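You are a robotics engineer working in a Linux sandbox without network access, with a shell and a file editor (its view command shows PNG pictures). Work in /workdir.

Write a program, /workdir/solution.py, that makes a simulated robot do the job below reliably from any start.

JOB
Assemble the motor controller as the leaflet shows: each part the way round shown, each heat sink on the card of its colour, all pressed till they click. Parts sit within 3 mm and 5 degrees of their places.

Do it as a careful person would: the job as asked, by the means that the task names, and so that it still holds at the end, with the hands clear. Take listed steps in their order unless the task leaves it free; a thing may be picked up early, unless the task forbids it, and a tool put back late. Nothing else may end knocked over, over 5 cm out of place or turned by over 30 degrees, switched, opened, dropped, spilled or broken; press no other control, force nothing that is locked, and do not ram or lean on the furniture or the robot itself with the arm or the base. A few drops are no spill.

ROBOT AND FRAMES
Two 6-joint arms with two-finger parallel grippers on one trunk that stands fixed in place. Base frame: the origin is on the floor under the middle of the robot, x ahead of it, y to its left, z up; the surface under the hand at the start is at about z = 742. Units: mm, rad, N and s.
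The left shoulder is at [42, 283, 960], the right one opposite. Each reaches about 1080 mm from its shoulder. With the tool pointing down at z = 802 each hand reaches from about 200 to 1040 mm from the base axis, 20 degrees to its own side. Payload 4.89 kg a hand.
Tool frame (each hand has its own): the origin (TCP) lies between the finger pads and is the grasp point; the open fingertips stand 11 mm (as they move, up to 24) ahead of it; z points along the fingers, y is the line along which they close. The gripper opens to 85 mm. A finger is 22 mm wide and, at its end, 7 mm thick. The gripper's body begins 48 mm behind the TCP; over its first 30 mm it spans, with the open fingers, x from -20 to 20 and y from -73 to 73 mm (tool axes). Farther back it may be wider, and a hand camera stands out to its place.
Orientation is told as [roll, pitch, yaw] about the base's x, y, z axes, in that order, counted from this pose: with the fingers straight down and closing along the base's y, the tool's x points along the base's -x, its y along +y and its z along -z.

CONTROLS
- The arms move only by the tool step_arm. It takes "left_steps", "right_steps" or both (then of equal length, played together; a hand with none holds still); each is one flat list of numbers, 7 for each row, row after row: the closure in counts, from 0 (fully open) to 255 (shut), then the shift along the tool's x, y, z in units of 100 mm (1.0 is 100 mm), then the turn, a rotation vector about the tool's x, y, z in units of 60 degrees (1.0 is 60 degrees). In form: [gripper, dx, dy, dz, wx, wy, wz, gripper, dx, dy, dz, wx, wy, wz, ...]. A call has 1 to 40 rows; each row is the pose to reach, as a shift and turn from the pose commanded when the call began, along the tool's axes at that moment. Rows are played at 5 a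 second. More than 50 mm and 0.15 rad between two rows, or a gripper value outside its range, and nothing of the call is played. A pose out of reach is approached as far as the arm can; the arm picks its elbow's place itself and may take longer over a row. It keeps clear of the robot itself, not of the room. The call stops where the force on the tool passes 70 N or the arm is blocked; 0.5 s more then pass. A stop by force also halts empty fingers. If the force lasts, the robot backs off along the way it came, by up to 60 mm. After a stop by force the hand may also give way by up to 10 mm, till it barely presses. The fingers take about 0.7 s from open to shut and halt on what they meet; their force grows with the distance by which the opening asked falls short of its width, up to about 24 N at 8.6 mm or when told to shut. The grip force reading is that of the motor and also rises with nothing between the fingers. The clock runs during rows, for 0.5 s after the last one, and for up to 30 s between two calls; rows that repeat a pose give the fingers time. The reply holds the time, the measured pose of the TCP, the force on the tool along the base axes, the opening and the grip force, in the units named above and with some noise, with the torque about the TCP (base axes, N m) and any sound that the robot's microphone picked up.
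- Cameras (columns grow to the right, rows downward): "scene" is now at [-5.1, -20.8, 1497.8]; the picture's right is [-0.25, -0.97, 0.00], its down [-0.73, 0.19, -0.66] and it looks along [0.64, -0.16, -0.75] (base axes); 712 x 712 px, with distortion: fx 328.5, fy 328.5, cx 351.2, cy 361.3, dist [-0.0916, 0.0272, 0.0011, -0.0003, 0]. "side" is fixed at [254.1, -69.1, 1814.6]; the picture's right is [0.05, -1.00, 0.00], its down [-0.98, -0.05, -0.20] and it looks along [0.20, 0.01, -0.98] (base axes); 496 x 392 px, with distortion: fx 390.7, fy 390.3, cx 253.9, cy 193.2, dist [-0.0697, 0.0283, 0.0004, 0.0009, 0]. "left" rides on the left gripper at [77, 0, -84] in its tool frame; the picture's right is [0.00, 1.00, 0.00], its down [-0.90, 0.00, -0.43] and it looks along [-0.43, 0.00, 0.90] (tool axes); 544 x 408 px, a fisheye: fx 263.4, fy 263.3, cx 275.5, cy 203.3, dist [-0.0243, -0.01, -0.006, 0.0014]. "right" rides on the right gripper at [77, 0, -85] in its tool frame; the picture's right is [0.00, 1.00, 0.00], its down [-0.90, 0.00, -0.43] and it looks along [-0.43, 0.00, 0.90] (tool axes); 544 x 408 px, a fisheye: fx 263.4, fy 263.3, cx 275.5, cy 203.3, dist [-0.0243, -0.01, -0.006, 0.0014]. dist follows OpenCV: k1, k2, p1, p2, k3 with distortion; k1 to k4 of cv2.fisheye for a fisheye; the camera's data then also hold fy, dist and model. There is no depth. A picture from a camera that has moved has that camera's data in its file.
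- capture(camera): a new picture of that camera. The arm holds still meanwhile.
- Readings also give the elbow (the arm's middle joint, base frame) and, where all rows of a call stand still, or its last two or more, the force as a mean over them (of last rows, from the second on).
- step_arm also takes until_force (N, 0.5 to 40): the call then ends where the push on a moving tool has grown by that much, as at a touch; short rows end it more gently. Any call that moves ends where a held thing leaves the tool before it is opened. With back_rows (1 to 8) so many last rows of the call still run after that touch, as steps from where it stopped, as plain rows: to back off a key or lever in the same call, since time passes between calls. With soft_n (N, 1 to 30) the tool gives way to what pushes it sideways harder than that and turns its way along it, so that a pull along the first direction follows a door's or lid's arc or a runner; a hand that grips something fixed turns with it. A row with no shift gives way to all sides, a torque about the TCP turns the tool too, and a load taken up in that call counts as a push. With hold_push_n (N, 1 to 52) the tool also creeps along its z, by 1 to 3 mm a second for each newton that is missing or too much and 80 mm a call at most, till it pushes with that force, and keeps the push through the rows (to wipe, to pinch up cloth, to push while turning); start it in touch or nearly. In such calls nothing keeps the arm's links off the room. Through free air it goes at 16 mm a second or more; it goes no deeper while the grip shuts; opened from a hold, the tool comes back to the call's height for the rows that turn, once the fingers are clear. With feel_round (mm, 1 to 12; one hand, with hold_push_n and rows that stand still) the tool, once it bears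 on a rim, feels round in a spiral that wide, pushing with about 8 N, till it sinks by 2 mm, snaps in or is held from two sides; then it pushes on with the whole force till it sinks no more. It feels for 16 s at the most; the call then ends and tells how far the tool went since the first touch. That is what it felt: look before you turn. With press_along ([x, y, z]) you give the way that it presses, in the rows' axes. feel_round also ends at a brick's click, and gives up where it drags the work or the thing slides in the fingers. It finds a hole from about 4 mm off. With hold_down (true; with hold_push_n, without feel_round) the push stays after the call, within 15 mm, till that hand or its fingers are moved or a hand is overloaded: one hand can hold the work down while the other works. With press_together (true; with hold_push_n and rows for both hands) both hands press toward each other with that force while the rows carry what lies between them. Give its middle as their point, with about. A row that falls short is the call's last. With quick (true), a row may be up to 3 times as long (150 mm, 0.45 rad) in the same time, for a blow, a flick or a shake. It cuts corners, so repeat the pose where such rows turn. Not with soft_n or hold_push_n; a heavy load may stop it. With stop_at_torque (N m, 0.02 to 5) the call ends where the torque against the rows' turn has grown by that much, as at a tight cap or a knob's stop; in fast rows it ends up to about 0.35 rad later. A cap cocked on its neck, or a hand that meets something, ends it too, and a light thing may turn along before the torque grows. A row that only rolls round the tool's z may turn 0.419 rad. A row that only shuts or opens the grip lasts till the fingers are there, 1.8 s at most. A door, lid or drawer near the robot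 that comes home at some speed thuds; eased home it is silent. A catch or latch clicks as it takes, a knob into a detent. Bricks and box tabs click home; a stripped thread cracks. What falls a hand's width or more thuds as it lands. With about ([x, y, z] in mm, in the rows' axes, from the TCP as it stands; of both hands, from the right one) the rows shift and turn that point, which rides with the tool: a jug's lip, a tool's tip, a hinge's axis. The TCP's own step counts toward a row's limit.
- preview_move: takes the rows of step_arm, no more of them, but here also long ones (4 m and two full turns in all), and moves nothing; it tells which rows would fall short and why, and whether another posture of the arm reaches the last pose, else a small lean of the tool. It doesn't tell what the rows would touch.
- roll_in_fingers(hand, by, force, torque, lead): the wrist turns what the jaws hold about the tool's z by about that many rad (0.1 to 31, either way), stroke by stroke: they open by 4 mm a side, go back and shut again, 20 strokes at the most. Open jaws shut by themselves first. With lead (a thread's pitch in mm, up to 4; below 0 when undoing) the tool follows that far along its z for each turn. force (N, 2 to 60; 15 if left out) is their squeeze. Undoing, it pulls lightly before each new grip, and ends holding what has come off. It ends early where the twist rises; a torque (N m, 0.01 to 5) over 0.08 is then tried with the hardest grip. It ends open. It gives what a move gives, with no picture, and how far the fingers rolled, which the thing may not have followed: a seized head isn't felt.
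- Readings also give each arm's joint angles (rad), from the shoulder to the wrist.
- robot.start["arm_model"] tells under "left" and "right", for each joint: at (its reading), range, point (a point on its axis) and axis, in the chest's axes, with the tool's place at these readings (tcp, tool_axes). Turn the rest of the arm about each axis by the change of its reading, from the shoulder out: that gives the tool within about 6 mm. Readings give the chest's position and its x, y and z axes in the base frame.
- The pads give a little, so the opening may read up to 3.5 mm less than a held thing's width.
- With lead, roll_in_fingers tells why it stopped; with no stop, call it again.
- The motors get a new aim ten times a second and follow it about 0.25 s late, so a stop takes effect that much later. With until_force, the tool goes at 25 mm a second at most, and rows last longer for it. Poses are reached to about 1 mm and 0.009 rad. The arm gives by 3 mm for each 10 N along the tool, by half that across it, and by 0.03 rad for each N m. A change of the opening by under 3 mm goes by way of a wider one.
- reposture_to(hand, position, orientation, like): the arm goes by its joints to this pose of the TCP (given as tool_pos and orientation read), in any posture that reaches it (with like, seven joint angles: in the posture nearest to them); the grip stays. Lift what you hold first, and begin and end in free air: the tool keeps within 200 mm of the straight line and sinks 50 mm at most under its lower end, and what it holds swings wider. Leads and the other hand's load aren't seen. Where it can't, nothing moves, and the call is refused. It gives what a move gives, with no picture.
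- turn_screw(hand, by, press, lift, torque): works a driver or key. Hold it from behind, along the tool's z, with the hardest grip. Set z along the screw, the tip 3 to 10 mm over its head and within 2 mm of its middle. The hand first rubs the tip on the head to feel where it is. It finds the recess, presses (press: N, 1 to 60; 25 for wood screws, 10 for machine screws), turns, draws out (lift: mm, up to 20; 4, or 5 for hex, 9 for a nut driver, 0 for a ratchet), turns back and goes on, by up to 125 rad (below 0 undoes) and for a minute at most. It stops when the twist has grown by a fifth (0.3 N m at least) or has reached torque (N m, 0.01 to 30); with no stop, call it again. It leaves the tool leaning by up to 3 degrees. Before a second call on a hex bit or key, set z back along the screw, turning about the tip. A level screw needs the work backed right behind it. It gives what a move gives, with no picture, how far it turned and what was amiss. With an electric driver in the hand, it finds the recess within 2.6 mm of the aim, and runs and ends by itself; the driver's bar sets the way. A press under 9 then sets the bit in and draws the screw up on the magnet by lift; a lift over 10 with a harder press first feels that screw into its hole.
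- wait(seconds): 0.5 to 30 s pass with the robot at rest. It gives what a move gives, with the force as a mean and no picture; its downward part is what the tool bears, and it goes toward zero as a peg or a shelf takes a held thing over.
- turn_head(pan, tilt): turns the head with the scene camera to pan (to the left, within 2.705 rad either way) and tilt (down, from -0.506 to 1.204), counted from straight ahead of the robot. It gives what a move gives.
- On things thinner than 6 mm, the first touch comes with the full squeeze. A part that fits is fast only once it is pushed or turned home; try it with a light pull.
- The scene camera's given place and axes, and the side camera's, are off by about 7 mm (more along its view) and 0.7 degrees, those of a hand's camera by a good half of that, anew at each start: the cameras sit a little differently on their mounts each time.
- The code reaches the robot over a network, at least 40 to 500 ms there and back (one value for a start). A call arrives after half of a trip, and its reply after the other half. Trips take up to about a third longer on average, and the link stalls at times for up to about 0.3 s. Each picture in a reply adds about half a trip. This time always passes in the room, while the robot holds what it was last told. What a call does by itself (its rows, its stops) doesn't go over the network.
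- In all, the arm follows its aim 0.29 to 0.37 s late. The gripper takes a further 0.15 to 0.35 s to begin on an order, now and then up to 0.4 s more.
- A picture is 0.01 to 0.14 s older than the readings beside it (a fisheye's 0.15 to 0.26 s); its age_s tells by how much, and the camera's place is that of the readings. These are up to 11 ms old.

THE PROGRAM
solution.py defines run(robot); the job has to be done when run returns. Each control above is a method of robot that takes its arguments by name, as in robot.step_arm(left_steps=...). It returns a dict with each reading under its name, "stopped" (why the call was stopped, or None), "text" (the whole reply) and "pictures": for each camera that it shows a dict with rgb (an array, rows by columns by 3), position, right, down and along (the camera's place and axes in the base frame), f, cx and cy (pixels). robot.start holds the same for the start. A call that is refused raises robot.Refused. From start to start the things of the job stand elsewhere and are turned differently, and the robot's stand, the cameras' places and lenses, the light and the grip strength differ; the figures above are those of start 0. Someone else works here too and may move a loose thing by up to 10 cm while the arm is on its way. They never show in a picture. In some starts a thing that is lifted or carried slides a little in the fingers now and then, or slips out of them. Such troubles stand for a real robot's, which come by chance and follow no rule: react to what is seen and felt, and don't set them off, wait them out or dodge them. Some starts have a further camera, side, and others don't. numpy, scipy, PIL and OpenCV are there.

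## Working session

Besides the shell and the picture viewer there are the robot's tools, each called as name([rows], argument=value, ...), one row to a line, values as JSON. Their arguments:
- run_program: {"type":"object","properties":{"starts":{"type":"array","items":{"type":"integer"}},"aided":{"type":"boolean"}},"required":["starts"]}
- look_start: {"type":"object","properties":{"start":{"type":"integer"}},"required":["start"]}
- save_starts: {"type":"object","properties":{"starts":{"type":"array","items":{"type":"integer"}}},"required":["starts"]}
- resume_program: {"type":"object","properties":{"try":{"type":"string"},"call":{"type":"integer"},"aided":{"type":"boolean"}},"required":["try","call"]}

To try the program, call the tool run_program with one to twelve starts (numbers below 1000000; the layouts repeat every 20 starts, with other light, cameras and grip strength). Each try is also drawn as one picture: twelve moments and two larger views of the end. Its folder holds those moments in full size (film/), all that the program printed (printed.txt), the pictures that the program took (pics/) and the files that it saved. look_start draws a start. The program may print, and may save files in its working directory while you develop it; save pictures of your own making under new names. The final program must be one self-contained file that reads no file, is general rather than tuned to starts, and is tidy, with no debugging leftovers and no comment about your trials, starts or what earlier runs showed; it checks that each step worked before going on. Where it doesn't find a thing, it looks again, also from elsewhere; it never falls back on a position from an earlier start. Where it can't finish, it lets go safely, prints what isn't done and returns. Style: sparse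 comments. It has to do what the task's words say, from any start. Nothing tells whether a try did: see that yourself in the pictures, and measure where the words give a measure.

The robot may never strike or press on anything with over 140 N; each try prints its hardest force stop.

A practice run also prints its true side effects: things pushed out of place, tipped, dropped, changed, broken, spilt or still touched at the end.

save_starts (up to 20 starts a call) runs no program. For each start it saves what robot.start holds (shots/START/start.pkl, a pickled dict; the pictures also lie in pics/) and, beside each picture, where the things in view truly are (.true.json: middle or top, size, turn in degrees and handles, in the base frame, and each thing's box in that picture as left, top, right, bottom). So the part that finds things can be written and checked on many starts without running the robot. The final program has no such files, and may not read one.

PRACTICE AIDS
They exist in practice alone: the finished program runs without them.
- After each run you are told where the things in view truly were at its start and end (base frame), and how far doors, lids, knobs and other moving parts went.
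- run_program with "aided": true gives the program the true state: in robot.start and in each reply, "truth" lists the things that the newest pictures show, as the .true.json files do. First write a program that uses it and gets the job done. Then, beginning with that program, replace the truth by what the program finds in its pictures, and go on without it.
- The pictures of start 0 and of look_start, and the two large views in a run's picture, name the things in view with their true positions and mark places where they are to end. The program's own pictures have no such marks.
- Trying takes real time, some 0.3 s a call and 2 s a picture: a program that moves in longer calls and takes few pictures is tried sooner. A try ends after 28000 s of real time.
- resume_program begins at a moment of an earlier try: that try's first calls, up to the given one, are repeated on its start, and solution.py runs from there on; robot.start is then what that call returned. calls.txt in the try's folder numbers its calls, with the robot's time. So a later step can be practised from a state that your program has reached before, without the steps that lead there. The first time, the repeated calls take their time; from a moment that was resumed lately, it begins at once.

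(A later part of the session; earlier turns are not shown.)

```bash
cd /workdir; cat > tv.sh <<'E'
# tv.sh run from-pattern lines
grep -v "  reach\|unti=5.*[^h]$" runs/$1/trace.txt | grep -A${3:-30} -m1 "$2" | sed 's/  */ /g; s/it sank and bears again, or is held from two sides/sank/' | cut -c1-${4:-170}
E
sh tv.sh 012_start0 "=== red fuse" 58; echo; sh tv.sh 012_start0 "=== knob" 30
```

```text
 581 #246 ===== red fuse (98, 20, 2.6) cpu 142 323
 581 #246 plan [ 719.2 -167. 744.3] fit 0.94 d 277 up 0.05 yaw 110 right table [376. 40.5] sc 1.83 w 18 lean 2/2 tip [ 0. -1. 12.6]
 594 #248 pic 35 approach right
 594 #248 plan [ 719.6 -167.3 744.3] fit 0.94 d 193 up 0.05 yaw 114 right table [376. 40.5] sc 1.83 w 18 lean 2/2 tip [-0. -1. 12.6]
 627 #257 unti=2 [387.9 40.3 767.2] F [-0.2 0.8 0.3] w 18.6 touch 
 634 #262 pic 36 look_about right
 634 #262 plan [384.4 40.6 744.3] fit 0.90 d 188 up 0.05 yaw 89 right direct sc 0.34 w 18 lean 67/20 tip [-0. 6.9 11.2]
 648 #265 pic 37 approach right
 648 #265 plan [385. 40.1 744.3] fit 0.88 d 197 up 0.05 yaw 92 right direct sc 0.35 w 18 lean 67/20 tip [ 0. 6.9 11.2]
 675 #277 pic 38 insert right
 675 #277 grip moved [0.2 0.2 0.6] [ 0.1 1.2 -0. ]
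 682 #281 unti=4 [ 568.2 -247.9 804.2] F [ 1.3 0.4 -1.7] w 18.7 touch 
 686 #282 hold=14 feel=3 [ 567.8 -247.9 799.3] F [-0.2 -0.6 1.1] w 18.7 snap sank [[-0.1, 0.1, -3.9]]
 689 #284 ===== yellow fuse (98, -12, 2.6) cpu 183 552
 689 #284 plan [580.9 104.7 744.3] fit 0.85 d 353 up 0.05 yaw 125 right table [376. 40.5] sc 1.81 w 18 lean 2/2 tip [ 0. -1. 12.6]
 704 #286 pic 39 approach right
 704 #286 plan [581.5 105.2 744.3] fit 0.95 d 193 up 0.06 yaw 123 right table [376. 40.5] sc 1.83 w 18 lean 2/2 tip [ 0. -1. 12.6]
 733 #295 unti=2 [388.7 39.3 767.1] F [-0.9 0.7 -0.1] w 18.8 touch 
 741 #300 pic 40 look_about right
 741 #300 plan [384.3 39.4 744.3] fit 0.79 d 187 up 0.05 yaw 90 right direct sc 0.34 w 18 lean 67/20 tip [ 0. 6.9 11.2]
 754 #303 pic 41 approach right
 754 #303 plan [385.1 39.3 744.3] fit 0.68 d 198 up 0.05 yaw 91 right direct sc 0.35 w 18 lean 67/20 tip [ 0. 6.9 11.2]
 779 #313 pic 42 insert right
 779 #313 grip moved [0.7 0.5 0.2] [-0.1 0.2 0.2]
 782 #315 unti=4 [ 537.4 -248.1 807.2] F [ 0.2 -0.3 -0.8] w 18.5 touch 
 786 #316 hold=14 feel=3 [ 536.2 -248.1 800.8] F [-1.4 0.7 -0.2] w 18.5 snap sank [[-0.9, 0.0, -5.4]]
 789 #318 ===== display (-34, -49, 0.5) cpu 223 587
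 789 #318 plan [634.4 26. 748.3] fit 0.70 d 193 up 1.00 yaw 56 right direct sc 1.65 w 28 lean 0/0 tip [-0. -0. 4.2]
 793 #320 pic 43 approach right
 793 #320 plan [634.6 26.5 748.3] fit 0.92 d 193 up 1.00 yaw 56 right direct sc 1.66 w 28 lean 0/0 tip [-0. 0. 4.2]
 817 #330 pic 44 insert right
 817 #330 grip moved [ 0.8 0.1 -0.9] [ 0.1 -3.3 -0.2]
 821 #332 unti=4 [ 514. -115.6 801.7] F [-3. 1.3 0.2] w 28.2 touch 
 828 #333 hold=14 feel=3 [ 513.7 -116.2 793.1] F [0.2 0.1 0.1] w 28.2 snap sank [[-0.3, -0.6, -5.7]]
 831 #335 ===== processor (-88, -49, 2.5) cpu 228 587
 831 #335 plan [474.2 99.9 749.2] fit 0.65 d 185 up 1.00 yaw -152 right direct sc 1.30 w 18 lean 0/0 tip [-0. 0. 8.3]
 835 #338 pic 45 approach right
 835 #338 plan [474.7 100.2 749.2] fit 0.80 d 195 up 1.00 yaw -152 right direct sc 1.31 w 18 lean 0/0 tip [ 0. -0. 8.3]
 857 #349 pic 46 look_about right
 857 #349 >> TROUBLE the fingers missed the processor
 857 #349 plan [474.7 100.8 749.2] fit 0.62 d 181 up 1.00 yaw -149 right direct sc 1.25 w 18 lean 0/0 tip [-0. 0. 8.3]
 867 #351 pic 47 approach right
 867 #351 plan [473.5 101.4 749.2] fit 0.88 d 196 up 1.00 yaw -151 right direct sc 1.31 w 18 lean 0/0 tip [-0. -0. 8.3]
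 888 #361 pic 48 look_about right
 888 #361 >> TROUBLE the fingers missed the processor
 888 #361 plan [473.9 100.6 749.2] fit 0.84 d 179 up 1.00 yaw -151 right direct sc 1.30 w 18 lean 0/0 tip [ 0. -0. 8.3]
 893 #363 pic 49 approach right
 893 #363 plan [473.8 101.2 749.2] fit 0.86 d 195 up 1.00 yaw -152 right direct sc 1.31 w 18 lean 0/0 tip [-0. -0. 8.3]
 917 #375 pic 50 look_about right
 917 #375 >> TROUBLE the fingers missed the processor
 917 #375 plan [473.7 102.4 749.2] fit 0.85 d 181 up 1.00 yaw -151 right direct sc 1.30 w 18 lean 0/0 tip [-0. 0. 8.3]
 921 #377 pic 51 approach right
 921 #377 plan [473.4 102.3 749.2] fit 0.86 d 196 up 1.00 yaw -152 right direct sc 1.31 w 18 lean 0/0 tip [ 0. -0. 8.3]
 945 #389 pic 52 look_about right
 945 #389 >> TROUBLE the fingers missed the processor
 945 #389 plan [474. 103. 749.2] fit 0.84 d 181 up 1.00 yaw -151 right direct sc 1.30 w 18 lean 0/0 tip [0. 0. 8.3]
 949 #391 pic 53 approach right
 949 #391 plan [473.9 103.1 749.2] fit 0.85 d 196 up 1.00 yaw -152 right direct sc 1.31 w 18 lean 0/0 tip [0. 0. 8.3]
 969 #401 pic 54 look_about right

1106 #464 ===== knob (12, -50, 7) cpu 302 587
1106 #464 plan [ 391.7 -225.5 750.3] fit 0.90 d 245 up 1.00 yaw 0 right direct sc 1.93 w 18 lean 0/0 tip [0. 0. 3.]
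1115 #466 pic 65 approach right
1115 #466 plan [ 392.6 -225.9 750.3] fit 0.85 d 190 up 1.00 yaw -4 right direct sc 1.93 w 18 lean 0/0 tip [-0. 0. 3.]
1135 #476 pic 66 insert right
1135 #476 grip moved [-0.7 0.1 0.8] [-0. 1.2 0. ]
1142 #480 unti=4 [ 514.7 -161.6 798.9] F [-0.2 -0.7 0.1] w 18.0 snap touch 
1145 #482 ===== knob (98, -48, 7) cpu 307 587
1145 #482 plan [ 502.4 -419.8 750.3] fit 0.89 d 250 up 1.00 yaw 0 right direct sc 1.82 w 18 lean 8/7 tip [ 0.3 -0.5 4. ]
1149 #484 pic 67 approach right
1149 #484 plan [ 502. -420.2 750.3] fit 0.94 d 190 up 1.00 yaw 8 right direct sc 1.82 w 18 lean 7/7 tip [ 0.3 -0.5 4. ]
1167 #493 pic 68 insert right
1167 #493 grip moved [-0.2 0.1 0.4] [ 0.1 1.1 -0. ]
1170 #495 unti=4 [ 514.9 -244.3 808.8] F [ 0.1 0.5 -0.7] w 17.9 touch 
1173 #496 hold=14 feel=3 [ 514.8 -244.2 798.6] F [0.1 0.4 0. ] w 17.9 snap sank [[0.0, 0.1, -1.9]]
1181 #500 end cpu 313
```

```bash
cd /workdir && sh tv.sh 012_start10 "=== relay (54, -52" 9; sh tv.sh 012_start10 "=== yellow" 24;  sh tv.sh 012_start10 "=== proc" 6; grep -n -B6 -A3 "70 N\|force on the tool pass\|blocked" runs/012_start10/trace.txt | cut -c1-200 | head -30
```

```text
 663 #271 ===== relay (54, -52, 1) cpu 140 425
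 663 #271 plan [ 568.2 -348.8 755.9] fit 0.72 d 230 up 1.00 yaw -5 right direct sc 1.89 w 22 lean 0/0 tip [ 0. -0. 13.]
 669 #274 pic 38 approach right
 669 #274 >> TROUBLE the relay is not where it was seen
 680 #276 pic 39 explore right
 680 #276 plan [ 569.6 -348.8 755.9] fit 0.93 d 287 up 1.00 yaw -5 right direct sc 1.89 w 22 lean 0/0 tip [ 0. 0. 13.]
 687 #278 pic 40 approach right
 687 #278 >> TROUBLE the relay is not where it was seen
 697 #280 pic 41 explore right
 697 #280 plan [ 569.6 -348.8 755.9] fit 0.92 d 286 up 1.00 yaw -5 right direct sc 1.89 w 22 lean 0/0 tip [ 0. 0. 13.]
 952 #346 ===== yellow fuse (98, -12, 2.6) cpu 277 570
 952 #346 plan [ 764.5 -400.2 743.9] fit 0.96 d 285 up 0.05 yaw -70 right table [516. 60.5] sc 1.32 w 18 lean 3/3 tip [-0. -1. 5.7]
 965 #349 pic 61 approach right
 965 #349 plan [ 764. -400.2 743.9] fit 0.95 d 197 up 0.05 yaw -69 right table [516. 60.5] sc 1.44 w 18 lean 3/3 tip [ 0. -1. 5.7]
1004 #360 unti=2 [519.8 60.7 766.7] F [-0.7 0.4 -0.1] w 18.2 touch 
1012 #365 pic 62 look_about right
1012 #365 plan [524.8 60.8 743.9] fit 0.85 d 189 up 0.05 yaw 90 right direct sc 0.31 w 18 lean 62/25 tip [0. 6.3 9.7]
1028 #368 pic 63 approach right
1028 #368 >> TROUBLE the yellow fuse is not where it was seen
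1028 #368 plan [619.4 281.7 743.9] fit 0.71 d 294 up 0.05 yaw -140 right table [516. 60.5] sc 1.82 w 18 lean 3/3 tip [-0. -1. 12.7]
1044 #371 pic 64 approach right
1044 #371 >> TROUBLE the yellow fuse is not where it was seen
1057 #373 pic 65 explore right
1057 #373 plan [524.4 60.8 743.9] fit 0.78 d 274 up 0.05 yaw 90 right direct sc 0.34 w 18 lean 62/25 tip [0. 6.3 9.7]
1070 #376 pic 66 approach right
1070 #376 >> TROUBLE the yellow fuse is not where it was seen
1077 #379 pic 67 explore right
1077 #379 plan [524.5 60.6 743.9] fit 0.80 d 270 up 0.05 yaw 90 right direct sc 0.34 w 18 lean 62/25 tip [0. 6.3 9.7]
1089 #382 pic 68 approach right
1089 #382 >> TROUBLE the yellow fuse is not where it was seen
1096 #385 pic 69 explore right
1096 #385 plan [525.4 60.8 743.9] fit 0.75 d 270 up 0.05 yaw 90 right direct sc 0.34 w 18 lean 62/25 tip [0. 6.3 9.7]
1107 #388 pic 70 approach right
1107 #388 >> TROUBLE the yellow fuse is not where it was seen
1114 #391 pic 71 explore right
1224 #431 ===== processor (-88, -49, 2.5) cpu 386 710
1224 #431 plan [661.6 161.8 748.8] fit 0.87 d 289 up 1.00 yaw -20 right direct sc 1.30 w 18 lean 0/0 tip [0. 0. 8.3]
1229 #434 pic 81 approach right
1229 #434 plan [662.4 161.5 748.8] fit 0.87 d 200 up 1.00 yaw -21 right direct sc 1.30 w 18 lean 0/0 tip [ 0. -0. 8.3]
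1253 #444 pic 82 look_about right
1253 #444 >> TROUBLE the fingers missed the processor
1253 #444 plan [661.9 160.9 748.8] fit 0.76 d 185 up 1.00 yaw -21 right direct sc 1.30 w 18 lean 0/0 tip [ 0. -0. 8.3]
285-1283 #456 >> TROUBLE the fingers missed the processor
286-1283 #456 plan [662.5 161.5 748.8] fit 0.75 d 186 up 1.00 yaw -22 right direct sc 1.30 w 18 lean 0/0 tip [ 0.  -0.   8.3]
287-1291 #458 pic 85 approach right
288-1291 #458 plan [662.6 161.5 748.8] fit 0.87 d 201 up 1.00 yaw -22 right direct sc 1.31 w 18 lean 0/0 tip [0.  0.  8.3]
289-1300 #461   reach [663.1 161.4 810.4] err [0.1 0.4 0.2] [ 0.1 -0.1 -0.2]
290-1303 #462    unti=5 [663.2 161.9 774.1] F [-0.9 -0.5 -0.1] w 30.6   
291:1304 #463     [663.2 161.5 777. ] F [0.7 0.7 2.7] w 0.0  the force on the tool passed its limit at 70 N (the readings are from after the stop) 
292-1312 #468 pic 86 look_about right
293-1312 #468 >> TROUBLE the fingers missed the processor
294-1312 #468 plan [664.1 166.8 748.8] fit 0.76 d 184 up 1.00 yaw -21 right direct sc 1.30 w 18 lean 0/0 tip [-0.   0.   8.3]
```

```bash
cd /workdir && wc -l src/*.py && cat src/a_geom.py src/b_models.py
```

```text
  282 src/a_geom.py
  173 src/b_models.py
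  215 src/c_see.py
  124 src/d_arm.py
  142 src/e_bench.py
  120 src/f_plan.py
  332 src/g_job.py
 1388 total
import functools

import cv2
import numpy as np
from scipy.spatial import ConvexHull
from scipy.spatial.transform import Rotation

UP = np.array([0.0, 0.0, 1.0])
TOOL_DOWN = np.diag([-1.0, 1.0, -1.0])
PAINTS = {
    "table": (128, 168, 192), "dark": (42, 45, 48), "white": (225, 228, 225), "steel": (180, 188, 188),
    "mirror": (160, 195, 215), "print": (165, 172, 178), "gold": (190, 165, 90), "red": (165, 38, 36),
    "purple": (92, 48, 140), "blue": (33, 68, 145), "green": (70, 180, 95), "orange": (230, 128, 48),
    "yellow": (222, 196, 45), "teal": (28, 138, 142), "board": (50, 125, 75), "pink": (240, 160, 190),
}
PAINT = {name: i for i, name in enumerate(PAINTS)}
COLOURS = np.array(list(PAINTS.values()), np.float32)


def frame(turn=np.eye(3), place=(0, 0, 0)):
    T = np.eye(4)
    T[:3, :3] = turn
    T[:3, 3] = place
    return T


def shift(x=0.0, y=0.0, z=0.0):
    return frame(place=(x, y, z))


def spin(axis, degrees):
    return frame(Rotation.from_euler(axis, degrees, degrees=True).as_matrix())


def twist(x):
    return frame(Rotation.from_rotvec(x[3:6]).as_matrix(), x[:3])


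def inv(T):
    return frame(T[:3, :3].T, -T[:3, :3].T @ T[:3, 3])


def apply(T, points):
    return np.asarray(points, float) @ T[:3, :3].T + T[:3, 3]


def unit(v):
    return v / (np.linalg.norm(v, axis=-1, keepdims=True) + 1e-12)


def rotvec(T):
    return Rotation.from_matrix(T[:3, :3]).as_rotvec()


def angle(T):
    return np.degrees(np.linalg.norm(rotvec(T)))


def heading(T):
    return np.degrees(np.arctan2(T[1, 0], T[0, 0]))


def wrap(degrees):
    return (degrees + 180) % 360 - 180


def tool(place, yaw=0.0, pitch=0.0):
    return shift(*place) @ spin("z", yaw) @ spin("y", pitch) @ frame(TOOL_DOWN)


class Picture:
    """A camera picture with its lens model and its pose in the base frame."""

    def __init__(self, data, pose=None):
        self.rgb = np.asarray(data["rgb"], np.float32)
        self.focal = np.array([data["f"], data.get("fy", data["f"])])
        self.centre = np.array([data["cx"], data["cy"]])
        self.dist = np.append(np.asarray(data.get("dist", []), float), np.zeros(5))[:5]
        self.fisheye = data.get("model") == "fisheye"
        axes = np.array([data["right"], data["down"], data["along"]], float).T
        self.pose = frame(Rotation.from_matrix(axes).as_matrix(), data["position"]) if pose is None else pose
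        self.blinds, self.backdrops = [], []

    @property
    def eye(self):
        return self.pose[:3, 3]

    def lens(self, q):
        k = self.dist
        if self.fisheye:
            r = np.hypot(q[..., 0], q[..., 1]) + 1e-9
            a = np.arctan2(r, q[..., 2])
            s = a * a
            xy = q[..., :2] * (a * (1 + s * (k[0] + s * (k[1] + s * (k[2] + s * k[3])))) / r)[..., None]
        else:
            xy = np.clip(q[..., :2] / np.maximum(q[..., 2:], 1e-3), -2, 2)
            s = (xy ** 2).sum(-1)
            xy = xy * (1 + s * (k[0] + s * (k[1] + s * k[4])))[..., None]
        return xy * self.focal + self.centre

    def project(self, points):
        return self.lens(apply(inv(self.pose), points))

    def inside(self, uv, margin=3):
        h, w = self.rgb.shape[:2]
        ok = (uv[..., 0] > margin) & (uv[..., 0] < w - margin) & (uv[..., 1] > margin) & (uv[..., 1] < h - margin)
        if self.fisheye:
            ok &= np.linalg.norm(uv - self.centre, axis=-1) < 0.97 * self.focal[0]
        return ok

    def sees(self, points, against_table=False):
        """Which points lie in the picture and are not hidden; if asked, with no backdrop behind them either."""
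        flat = np.reshape(points, (-1, 3))
        ok = self.inside(self.project(flat))
        for things, limit in ((self.blinds, 1), (self.backdrops, 1e3 if against_table else 1)):
            for shape, pose in things:
                back = inv(pose)
                eye = apply(back, self.eye)
                ok[ok] = shape.cast(eye, apply(back, flat[ok]) - eye)[0] > limit
        return ok.reshape(np.shape(points)[:-1])

    def sample(self, uv):
        uv = uv.astype(np.float32)
        return cv2.remap(self.rgb, uv[..., 0], uv[..., 1], cv2.INTER_CUBIC, borderMode=cv2.BORDER_REPLICATE)


def box(size, z, paint, at=(0, 0), bevel=0.0, drum=False, sharp=True):
    """A block (or an upright drum) of a shape; z is its foot and top."""
    return ((*at, (z[0] + z[1]) / 2), (size[0] / 2, size[1] / 2, (z[1] - z[0]) / 2), PAINT[paint], bevel, drum, sharp)


class Shape:
    """A solid made of blocks and drums, with points along its edges."""

    def __init__(self, pieces, spacing=1.5):
        self.pieces = pieces
        self.mid, self.half, self.paint, self.bevel, self.drum, self.sharp = map(np.array, zip(*pieces))
        self.low, self.high = (self.mid - self.half).min(0), (self.mid + self.half).max(0)
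        self.centre, self.size = (self.low + self.high) / 2, self.high - self.low
        self.radius = np.linalg.norm(self.size) / 2
        signs = np.array([[x, y, z] for x in (-1, 1) for y in (-1, 1) for z in (-1, 1)])
        self.corners = (self.mid[:, None] + self.half[:, None] * signs).reshape(-1, 3)
        rows = [row for i in np.flatnonzero(self.sharp) for row in self._edges(i, spacing)]
        if rows:
            self.point, self.along, self.face1, self.face2, self.owner, self.crease = map(np.array, zip(*rows))

    def _edges(self, i, spacing):
        mid, half, eye = self.mid[i], self.half[i], np.eye(3)

        def stations(h):
            n = int((2 * h - 1.0) / spacing + 0.6)
            return (np.arange(n) - (n - 1) / 2) * spacing

        if self.drum[i]:
            n = max(8, int(2 * np.pi * half[0] / spacing))
            for a in np.arange(n) * 2 * np.pi / n:
                out, before, after = (np.array([np.cos(b), np.sin(b), 0]) for b in (a, a - np.pi / n, a + np.pi / n))
                for s in (-1, 1):
                    yield mid + out * half[0] + s * UP * half[2], np.cross(UP, out), out, s * UP, i, True
                for t in stations(half[2]):
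                    yield mid + out * half[0] + t * UP, UP, before, after, i, False
            return
        for a, b, c in ((0, 1, 2), (1, 2, 0), (2, 0, 1)):
            for sb in (-1, 1):
                for sc in (-1, 1) if half[2] > 0.1 or a == 1 else (1,) if a == 0 else ():
                    if half[2] <= 0.1 and a == 1 and sb < 0:
                        continue
                    for t in stations(half[a]):
                        place = mid + eye[a] * t + eye[b] * half[b] * sb + eye[c] * half[c] * sc
                        yield place, eye[a], eye[b] * sb, eye[c] * sc, i, True

    def cast(self, eye, rays):
        """First hit of each ray: its length in rays (inf for none), the piece and the face's axis."""
        rays = np.where(np.abs(rays) < 1e-6, 1e-6, rays).astype(np.float32)
        step = 1 / rays.T
        best = np.full(len(rays), np.inf, np.float32)
        piece = np.full(len(rays), -1)
        axis = np.zeros(len(rays), int)
        for i, (mid, half) in enumerate(zip((self.mid - eye).astype(np.float32), self.half.astype(np.float32))):
            middle, spread = mid[:, None] * step, half[:, None] * np.abs(step)
            if self.drum[i]:
                flat = (rays[:, :2] ** 2).sum(1)
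                middle[:2] = rays[:, :2] @ mid[:2] / flat
                room = half[0] ** 2 - (rays[:, 0] * mid[1] - rays[:, 1] * mid[0]) ** 2 / flat
                spread[:2] = np.sign(room) * np.sqrt(np.abs(room) / flat)
            enter = middle - spread
            near = enter.max(0)
            hit = np.flatnonzero((near < (middle + spread).min(0)) & (near < best) & (near > 0))
            best[hit], piece[hit], axis[hit] = near[hit], i, enter[:, hit].argmax(0)
        return best, piece, axis

    def shade(self, piece, axis, pose, ground):
        light = 0.58 + 0.42 * np.abs(pose[2, :3])
        return np.where((piece >= 0)[:, None], COLOURS[self.paint[piece]] * light[axis][:, None], ground)

    def outline(self, picture, pose, ground=None):
        """The edge points that the picture should show, their directions and the colour step across them."""
        eye = apply(inv(pose), picture.eye)
        sight = unit(self.point - eye)
        front1, front2 = (sight * self.face1).sum(1) < 0, (sight * self.face2).sum(1) < 0
        keep = np.flatnonzero((front1 != front2) | (front1 & self.crease))
        point, along, sight, rim = self.point[keep], self.along[keep], sight[keep], (front1 != front2)[keep]
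        out = self.face1[keep] + self.face2[keep]
        across = unit(np.cross(sight, along))
        flip = np.where((across * out).sum(1) < 0, -1, 1)[:, None]
        across, along = across * flip, along * flip
        point = point + self.bevel[self.owner[keep]][:, None] * (np.where(rim[:, None], across, unit(out)) - out)
        gap = 0.3 + 0.4 * self.bevel[self.owner[keep]][:, None]
        reach = np.linalg.norm(point - eye, axis=1)
        (t1, piece1, axis1), (t2, piece2, axis2) = (self.cast(eye, point + s * gap * across - eye) for s in (-1, 1))
        back = np.full(3, np.nan) if ground is None else ground
        step = self.shade(piece2, axis2, pose, back) - self.shade(piece1, axis1, pose, back)
        ok = (piece1 == self.owner[keep]) & ((1 - np.minimum(t1, t2)) * reach < 2.5)
        ok &= ~(np.abs(step).max(1) < 12) & (np.abs((sight * along).sum(1)) < 0.9)
        ok &= picture.sees(apply(pose, point))
        return point[ok], along[ok], across[ok], step[ok]


def find_edges(picture, shape, pose, reach, ground=None):
    """Search across each edge of the shape; gives model points, picture points, normals and weights."""
    point, along, across, step = shape.outline(picture, pose, ground)
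    if len(point) < 4:
        return point, np.zeros((len(point), 2)), np.zeros((len(point), 2)), np.zeros(len(point))
    uv = picture.project(apply(pose, point))
    tangent = unit(picture.project(apply(pose, point + 0.1 * along)) - uv)
    normal = tangent[:, ::-1] * [1, -1]
    normal *= np.sign(((picture.project(apply(pose, point + 0.1 * across)) - uv) * normal).sum(1))[:, None]
    offsets = np.arange(-2 * reach - 4, 2 * reach + 5) / 2
    line = uv[:, None] + offsets[:, None] * normal[:, None]
    profile = sum(picture.sample(line + t * tangent[:, None]) for t in (-1, 0, 1)) / 3
    slope = (profile[:, 3:-1] - profile[:, 1:-3]) / 2 + (profile[:, 4:] - profile[:, :-4]) / 4
    contrast = np.linalg.norm(slope, axis=2)
    known = np.nan_to_num(np.linalg.norm(step, axis=1)) > 70
    agree = (slope * unit(np.nan_to_num(step))[:, None]).sum(2) / (contrast + 1e-6)
    contrast = contrast * np.where(known[:, None], np.clip(0.5 + agree, 0.05, 1), 1)
    left, middle, right = contrast[:, :-2], contrast[:, 1:-1], contrast[:, 2:]
    offsets = offsets[3:-3]
    merit = np.where((middle >= left) & (middle > right), np.sqrt(middle), 0) * np.exp(-(offsets / (1.3 * reach)) ** 2)
    pick = np.arange(len(point)), merit.argmax(1)
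    left, middle, right = left[pick], middle[pick], right[pick]
    found = offsets[pick[1]] + 0.25 * np.clip((right - left) / (2 * middle - left - right + 1e-6), -1, 1)
    weight = np.where(merit[pick] > 0, np.clip((middle - 4) / 25, 0, 1), 0)
    return point, uv + found[:, None] * normal, normal, weight


def solve(misfit, x, sigma, scale, rounds=4):
    """Robust Gauss-Newton; misfit gives residuals and weights, sigma is the prior spread about zero."""
    x, sigma = np.array(x, float), np.asarray(sigma, float)
    steps = np.minimum(sigma, 1) * 1e-3
    for _ in range(rounds):
        r, weight = misfit(x)
        J = np.stack([(misfit(x + d)[0] - r) / h for d, h in zip(np.diag(steps), steps)], 1)
        weight = weight / (1 + (r / scale) ** 2) ** 2
        x -= np.linalg.solve(J.T @ (J * weight[:, None]) + np.diag(sigma ** -2.0), J.T @ (weight * r) + x / sigma ** 2)
    return x


def edge_gaps(picture, pose, edges):
    point, uv, normal, _ = edges
    return ((picture.project(apply(pose, point)) - uv) * normal).sum(1)


def refine(pictures, shape, pose, sigma, axes=np.eye(4), reaches=(4, 3, 2, 1.5), ground=None, start=None):
    """Fit a shape's pose to edges. It may shift and turn about its middle, along the given axes, by about sigma."""
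    pivot = frame(axes[:3, :3], apply(pose, shape.centre))
    local = inv(pivot) @ pose
    x = np.zeros(6) if start is None else np.array(start, float)
    sigma = np.maximum(sigma, 1e-4)

    def placed(x):
        return pivot @ twist(x) @ local

    def misfit(x):
        return np.concatenate([edge_gaps(p, placed(x), e) for p, e in zip(pictures, edges)]), weight

    for reach in reaches:
        edges = [find_edges(p, shape, placed(x), reach, ground) for p in pictures]
        weight = np.concatenate([e[3] for e in edges])
        if weight.sum() < 4:
            return placed(x), 0.0
        x = solve(misfit, x, sigma, 0.6 * reach, 3)
    return placed(x), float(np.mean(np.minimum(2 * weight, 1) * (np.abs(misfit(x)[0]) < 0.8)))


TABLE_Z = 742.0
BOARD_HEIGHT = 21.6
CARD_COLOURS = ("red", "purple", "blue")


def mark(size, z, paint, at):
    return box(size, (z, z + 0.1), paint, at, sharp=False)


def board_shape():
    pieces = [box((240, 150), (-1.6, 0), "board"), box((18.3, 13.3), (0, 9), "orange", (76, 58))]
    for u, paint in zip((-90, -42, 6), CARD_COLOURS):
        pieces += [box((24.3, 13.3), (0, 9), "green", (u, 58)), box((24.2, 13.8), (0, 0.1), paint, (u, 11.8)),
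                   box((24.9, 8.9), (0, 8.5), "dark", (u, 28)), box((16.9, 8.9), (0, 8.5), "dark", (u, -4))]
    pieces += [box((24.3, 18.3), (0, 9), "white", (54, v)) for v in (20, -16, -52)]
    for v, paint in ((20, "red"), (-12, "yellow")):
        pieces += [box((24, 9), (0, 9), "dark", (98, v)), box((16.3, 6.8), (0, 0.1), paint, (98, v - 8.4))]
    pieces += [box((42, 3.9), (0, 8.5), "dark", (-88, -49 + s * 7.62)) for s in (-1, 1)]
    pieces += [box((13.9, 4.9), (0, 8.5), "dark", (-34, -38.5)), box((23.9, 4.9), (0, 8.5), "dark", (-34, -59.5))]
    for at in ((12, -50), (98, -48)):
        pieces += [box((12.2, 12.2), (0, 6.9), "steel", at), box((6, 6), (6.9, 17), "steel", at, drum=True, sharp=False)]
    pieces += [box((8, 8), (0, 12), "dark", at, drum=True, sharp=False) for at in ((37, 59), (51, 59), (104, 51))]
    return Shape(pieces, 2.5)


def terminal(paint, width, poles, pitch):
    holes = [box((3, 4), (21, 21.1), "dark", ((i - (poles - 1) / 2) * pitch, 0)) for i in range(poles)]
    return [box((width, 13), (8, 21), paint, bevel=0.8), box((width - 2, 9), (0, 8), paint, bevel=0.3), *holes]


def card(paint):
    pieces = [box((34, 44), (8.5, 10.1), paint), box((33, 17), (10.1, 13), "dark", (0, 1), bevel=0.3),
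              box((21, 5), (0, 8.5), "dark", (0, 16)), box((13, 5), (0, 8.5), "dark", (0, -16)),
              box((7.4, 7.4), (10.1, 13.5), "yellow", (8, -17), bevel=0.4), mark((3.5, 3.5), 13.5, "white", (8, -17)),
              mark((19, 5.5), 13, "print", (0, 1)), mark((30, 2), 10.1, "white", (0, -10.3)),
              mark((4, 6), 10.1, "white", (-11, -17))]
    for u in (-9, 9):
        pieces += [box((6, 6), (10.1, 15.9), "dark", (u, 17.8), drum=True),
                   box((4.6, 4.6), (15.9, 16), "steel", (u, 17.8), drum=True)]
    return pieces


def heat_sink(paint):
    return [box((30, 20), (3, 5.2), paint), *(box((30, 1.3), (0, 3), paint, (0, s * 9.35)) for s in (-1, 1)),
            *(box((1.2, 20), (5.2, 16), paint, ((i - 3.5) * 4.11, 0)) for i in range(8))]


def relay():
    return [box((22, 16), (8, 28), "dark", bevel=1), *(box((1.1, 10), (0, 8), "gold", (u, 0)) for u in (-7, 7)),
            mark((16.5, 3.4), 28, "print", (0, 2.5)), mark((10, 3.4), 28, "print", (0, -2.7))]


def fuse(paint):
    return [box((18.5, 3.8), (6.4, 17.3), paint, bevel=0.4), box((19, 5), (17.3, 19), paint, bevel=0.3),
            *(box((5, 0.7), (0, 6.4), "steel", (u, 0)) for u in (-4.7, 4.7))]


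def processor():
    pieces = [box((45, 18), (8.5, 10.1), "teal"), box((8.7, 7.8), (10.1, 14), "steel", (-19.1, 0), bevel=0.6),
              box((3.2, 5.2), (10.1, 11.8), "white", (14.2, 0)),
              box((8, 8), (10.1, 11), "dark", (2, 0), drum=True, sharp=False)]
    for v in (-7.62, 7.62):
        pieces += [box((38.4, 2.5), (6, 8.5), "dark", (0, v)), box((37, 0.7), (0, 6), "gold", (0, v), sharp=False)]
    return pieces


def display():
    return [box((28, 28), (8.5, 9.9), "white"), box((26.5, 19.3), (9.9, 12), "dark", (0, -2)),
            box((12, 2.2), (9.9, 10.8), "orange", (0, -12.7)),
            box((10, 2.4), (0, 8.5), "dark", (0, 10.5)), box((20, 2.4), (0, 8.5), "dark", (0, -10.5))]


def knob():
    return [box((18, 18), (0.2, 15.8), "mirror", drum=True), box((18, 18), (15.8, 16), "steel", drum=True),
            box((18, 18), (0, 0.2), "steel", drum=True), box((6, 6), (-0.1, 0), "dark", drum=True)]


class Kind:
    """A sort of part. Its first piece is what the pads hold, unless hold gives other heights."""

    def __init__(self, name, pieces, paint, turns, axes=(0, 1), hold=None, depth=8.0):
        self.name, self.paint, self.turns, self.axes, self.depth = name, paint, turns, axes, depth
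        self.shape = Shape(pieces, 1.0)
        self.hold_low, self.hold_high = self.shape.mid[0] - self.shape.half[0], self.shape.mid[0] + self.shape.half[0]
        if hold:
            self.hold_low[2], self.hold_high[2] = hold
        self.round = bool(self.shape.drum[0])
        self.block = Shape([box(self.shape.size, (0, self.shape.high[2]), paint, self.shape.centre[:2], sharp=False)])
        self.top = self.shape.high[2] - self.shape.cast(np.array([0, 0, self.shape.high[2] + 1]), -UP[None])[0][0] + 1 if "card" in name else self.shape.high[2]
        self.rests = self._rests()

    def _rests(self):
        """The ways in which it can lie on the table, each with its middle over the origin; upright first."""
        shape = self.shape
        volume = shape.half.prod(1)
        weight_centre = volume @ shape.mid / volume.sum()
        hull = ConvexHull(shape.corners)
        rests = []
        for plane in sorted(hull.equations, key=lambda e: e[2]):
            down = plane[:3]
            on = shape.corners[np.abs(shape.corners @ down + plane[3]) < 0.25]
            turn = frame(Rotation.align_vectors([-UP], [down])[0].as_matrix())
            foot = apply(turn, on - weight_centre)[:, :2].astype(np.float32)
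            twins = [apply(spin("z", a), down) for a in self.turns]
            if any(r[2, :3] @ d < -0.99 for r in rests for d in twins):
                continue
            if cv2.pointPolygonTest(cv2.convexHull(foot), (0, 0), True) > 0.7:
                middle = apply(turn, shape.centre)
                rests.append(shift(-middle[0], -middle[1], -plane[3]) @ turn)
        return rests


HALF_TURNS, ALL_TURNS = (0, 180), tuple(range(0, 360, 30))
BOARD = board_shape()
BASE = Shape([box((241, 151), (-2, 0), "board", sharp=False),
              box((262, 168), (-BOARD_HEIGHT, 6 - BOARD_HEIGHT), "steel", sharp=False)])
KINDS = {kind.name: kind for kind in [
    Kind("green terminal", terminal("green", 22, 4, 5), "green", HALF_TURNS),
    Kind("orange terminal", terminal("orange", 16, 2, 7), "orange", HALF_TURNS),
    *(Kind(c + " card", card(c), c, (0,)) for c in CARD_COLOURS),
    *(Kind(c + " heat sink", heat_sink(c), c, HALF_TURNS, hold=(3, 16), depth=3.0) for c in CARD_COLOURS),
    Kind("relay", relay(), "dark", (0,)),
    *(Kind(c + " fuse", fuse(c), c, HALF_TURNS, hold=(6.4, 19), depth=6.4) for c in ("red", "yellow")),
    Kind("display", display(), "dark", (0,)),
    Kind("processor", processor(), "teal", (0,), axes=(1,), depth=6.0),
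    Kind("knob", knob(), "steel", ALL_TURNS, axes=(1,), depth=10.0),
]}

# The leaflet's steps in order: each part and where its foot ends up in the board's frame.
STEPS = [
    *(("green terminal", (u, 58, 1)) for u in (-90, -42, 6)), ("orange terminal", (76, 58, 1)),
    *((c + " card", (u, 12, 0.5)) for c, u in zip(CARD_COLOURS, (-90, -42, 6))),
    *((c + " heat sink", (u, 13, 10.5)) for c, u in zip(CARD_COLOURS, (-90, -42, 6))),
    *(("relay", (54, v, 1)) for v in (20, -16, -52)),
    ("red fuse", (98, 20, 2.6)), ("yellow fuse", (98, -12, 2.6)),
    ("display", (-34, -49, 0.5)), ("processor", (-88, -49, 2.5)),
    ("knob", (12, -50, 7)), ("knob", (98, -48, 7)),
]


def fingertip(width):
    """How far the fingertips stand ahead of the TCP."""
    return float(np.interp(width, (0, 18.4, 32.4, 45.5, 64.9, 85.1), (24.2, 24.3, 23.3, 21.7, 17.7, 10.9)))


def gripper_shape(width):
    """What the gripper hides from its own camera, in the tool frame."""
    tip, half = fingertip(width), width / 2
    pieces = [box((80, 110), (-130, -44), "dark", sharp=False)]
    for s in (-1, 1):
        pieces += [box((23, 8.2), (tip - 38, tip + 0.3), "dark", (0, s * (half + 3.7)), sharp=False),
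                   box((17, 7), (tip - 38, tip - 5), "dark", (0, s * (half + 10.5)), sharp=False),
                   box((40, 34), (-60, tip - 35), "dark", (0, s * (half + 16)), sharp=False),
                   box((34, 40), (-100, tip - 46), "dark", (0, s * (half + 36)), sharp=False)]
    return Shape(pieces)


def gripper_points(width, play):
    """Points and radii that enclose the gripper while each finger moves out by play, in the tool frame."""
    tip, half = fingertip(width), width / 2
    pad = [(x, s) for x, s in ((0, 0), (3, 0), (6, 0), (8.5, 0.7), (10.3, 2.5), *((11, s) for s in range(5, 40, 4)))]
    finger = [(x, half + y, tip - s, 0) for x, s in pad for y in (0.5, 4 + play / 2, 7.5 + play)]
    finger += [(x, half + play + np.interp(s, (5.5, 10, 48), (8.5, 12.5, 33)), tip - s, 0)
               for x in (0, 4, 7.5) for s in (5.5, 8, 10, 13, 17, 21, 26, 31, 37)]
    finger += [(x, y, z, 5) for z, span in ((tip - 44, half + play + 27), (-42, half + play + 36), (-58, 62), (-78, 66))
               for x in (0, 15) for y in np.linspace(span, half if z > -50 else 0, 4)]
    points = {(sx * x, sy * y, z, r) for x, y, z, r in finger for sx in (-1, 1) for sy in (-1, 1)}
    points |= {(32 * np.cos(a), 32 * np.sin(a), z, 8) for a in np.arange(12) * np.pi / 6 for z in (-84, -105, -130)}
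    points |= {(80, 0, -90, 25), (55, 0, -100, 20)}
    points = np.array(sorted(points))
    return points[:, :3], points[:, 3]
```

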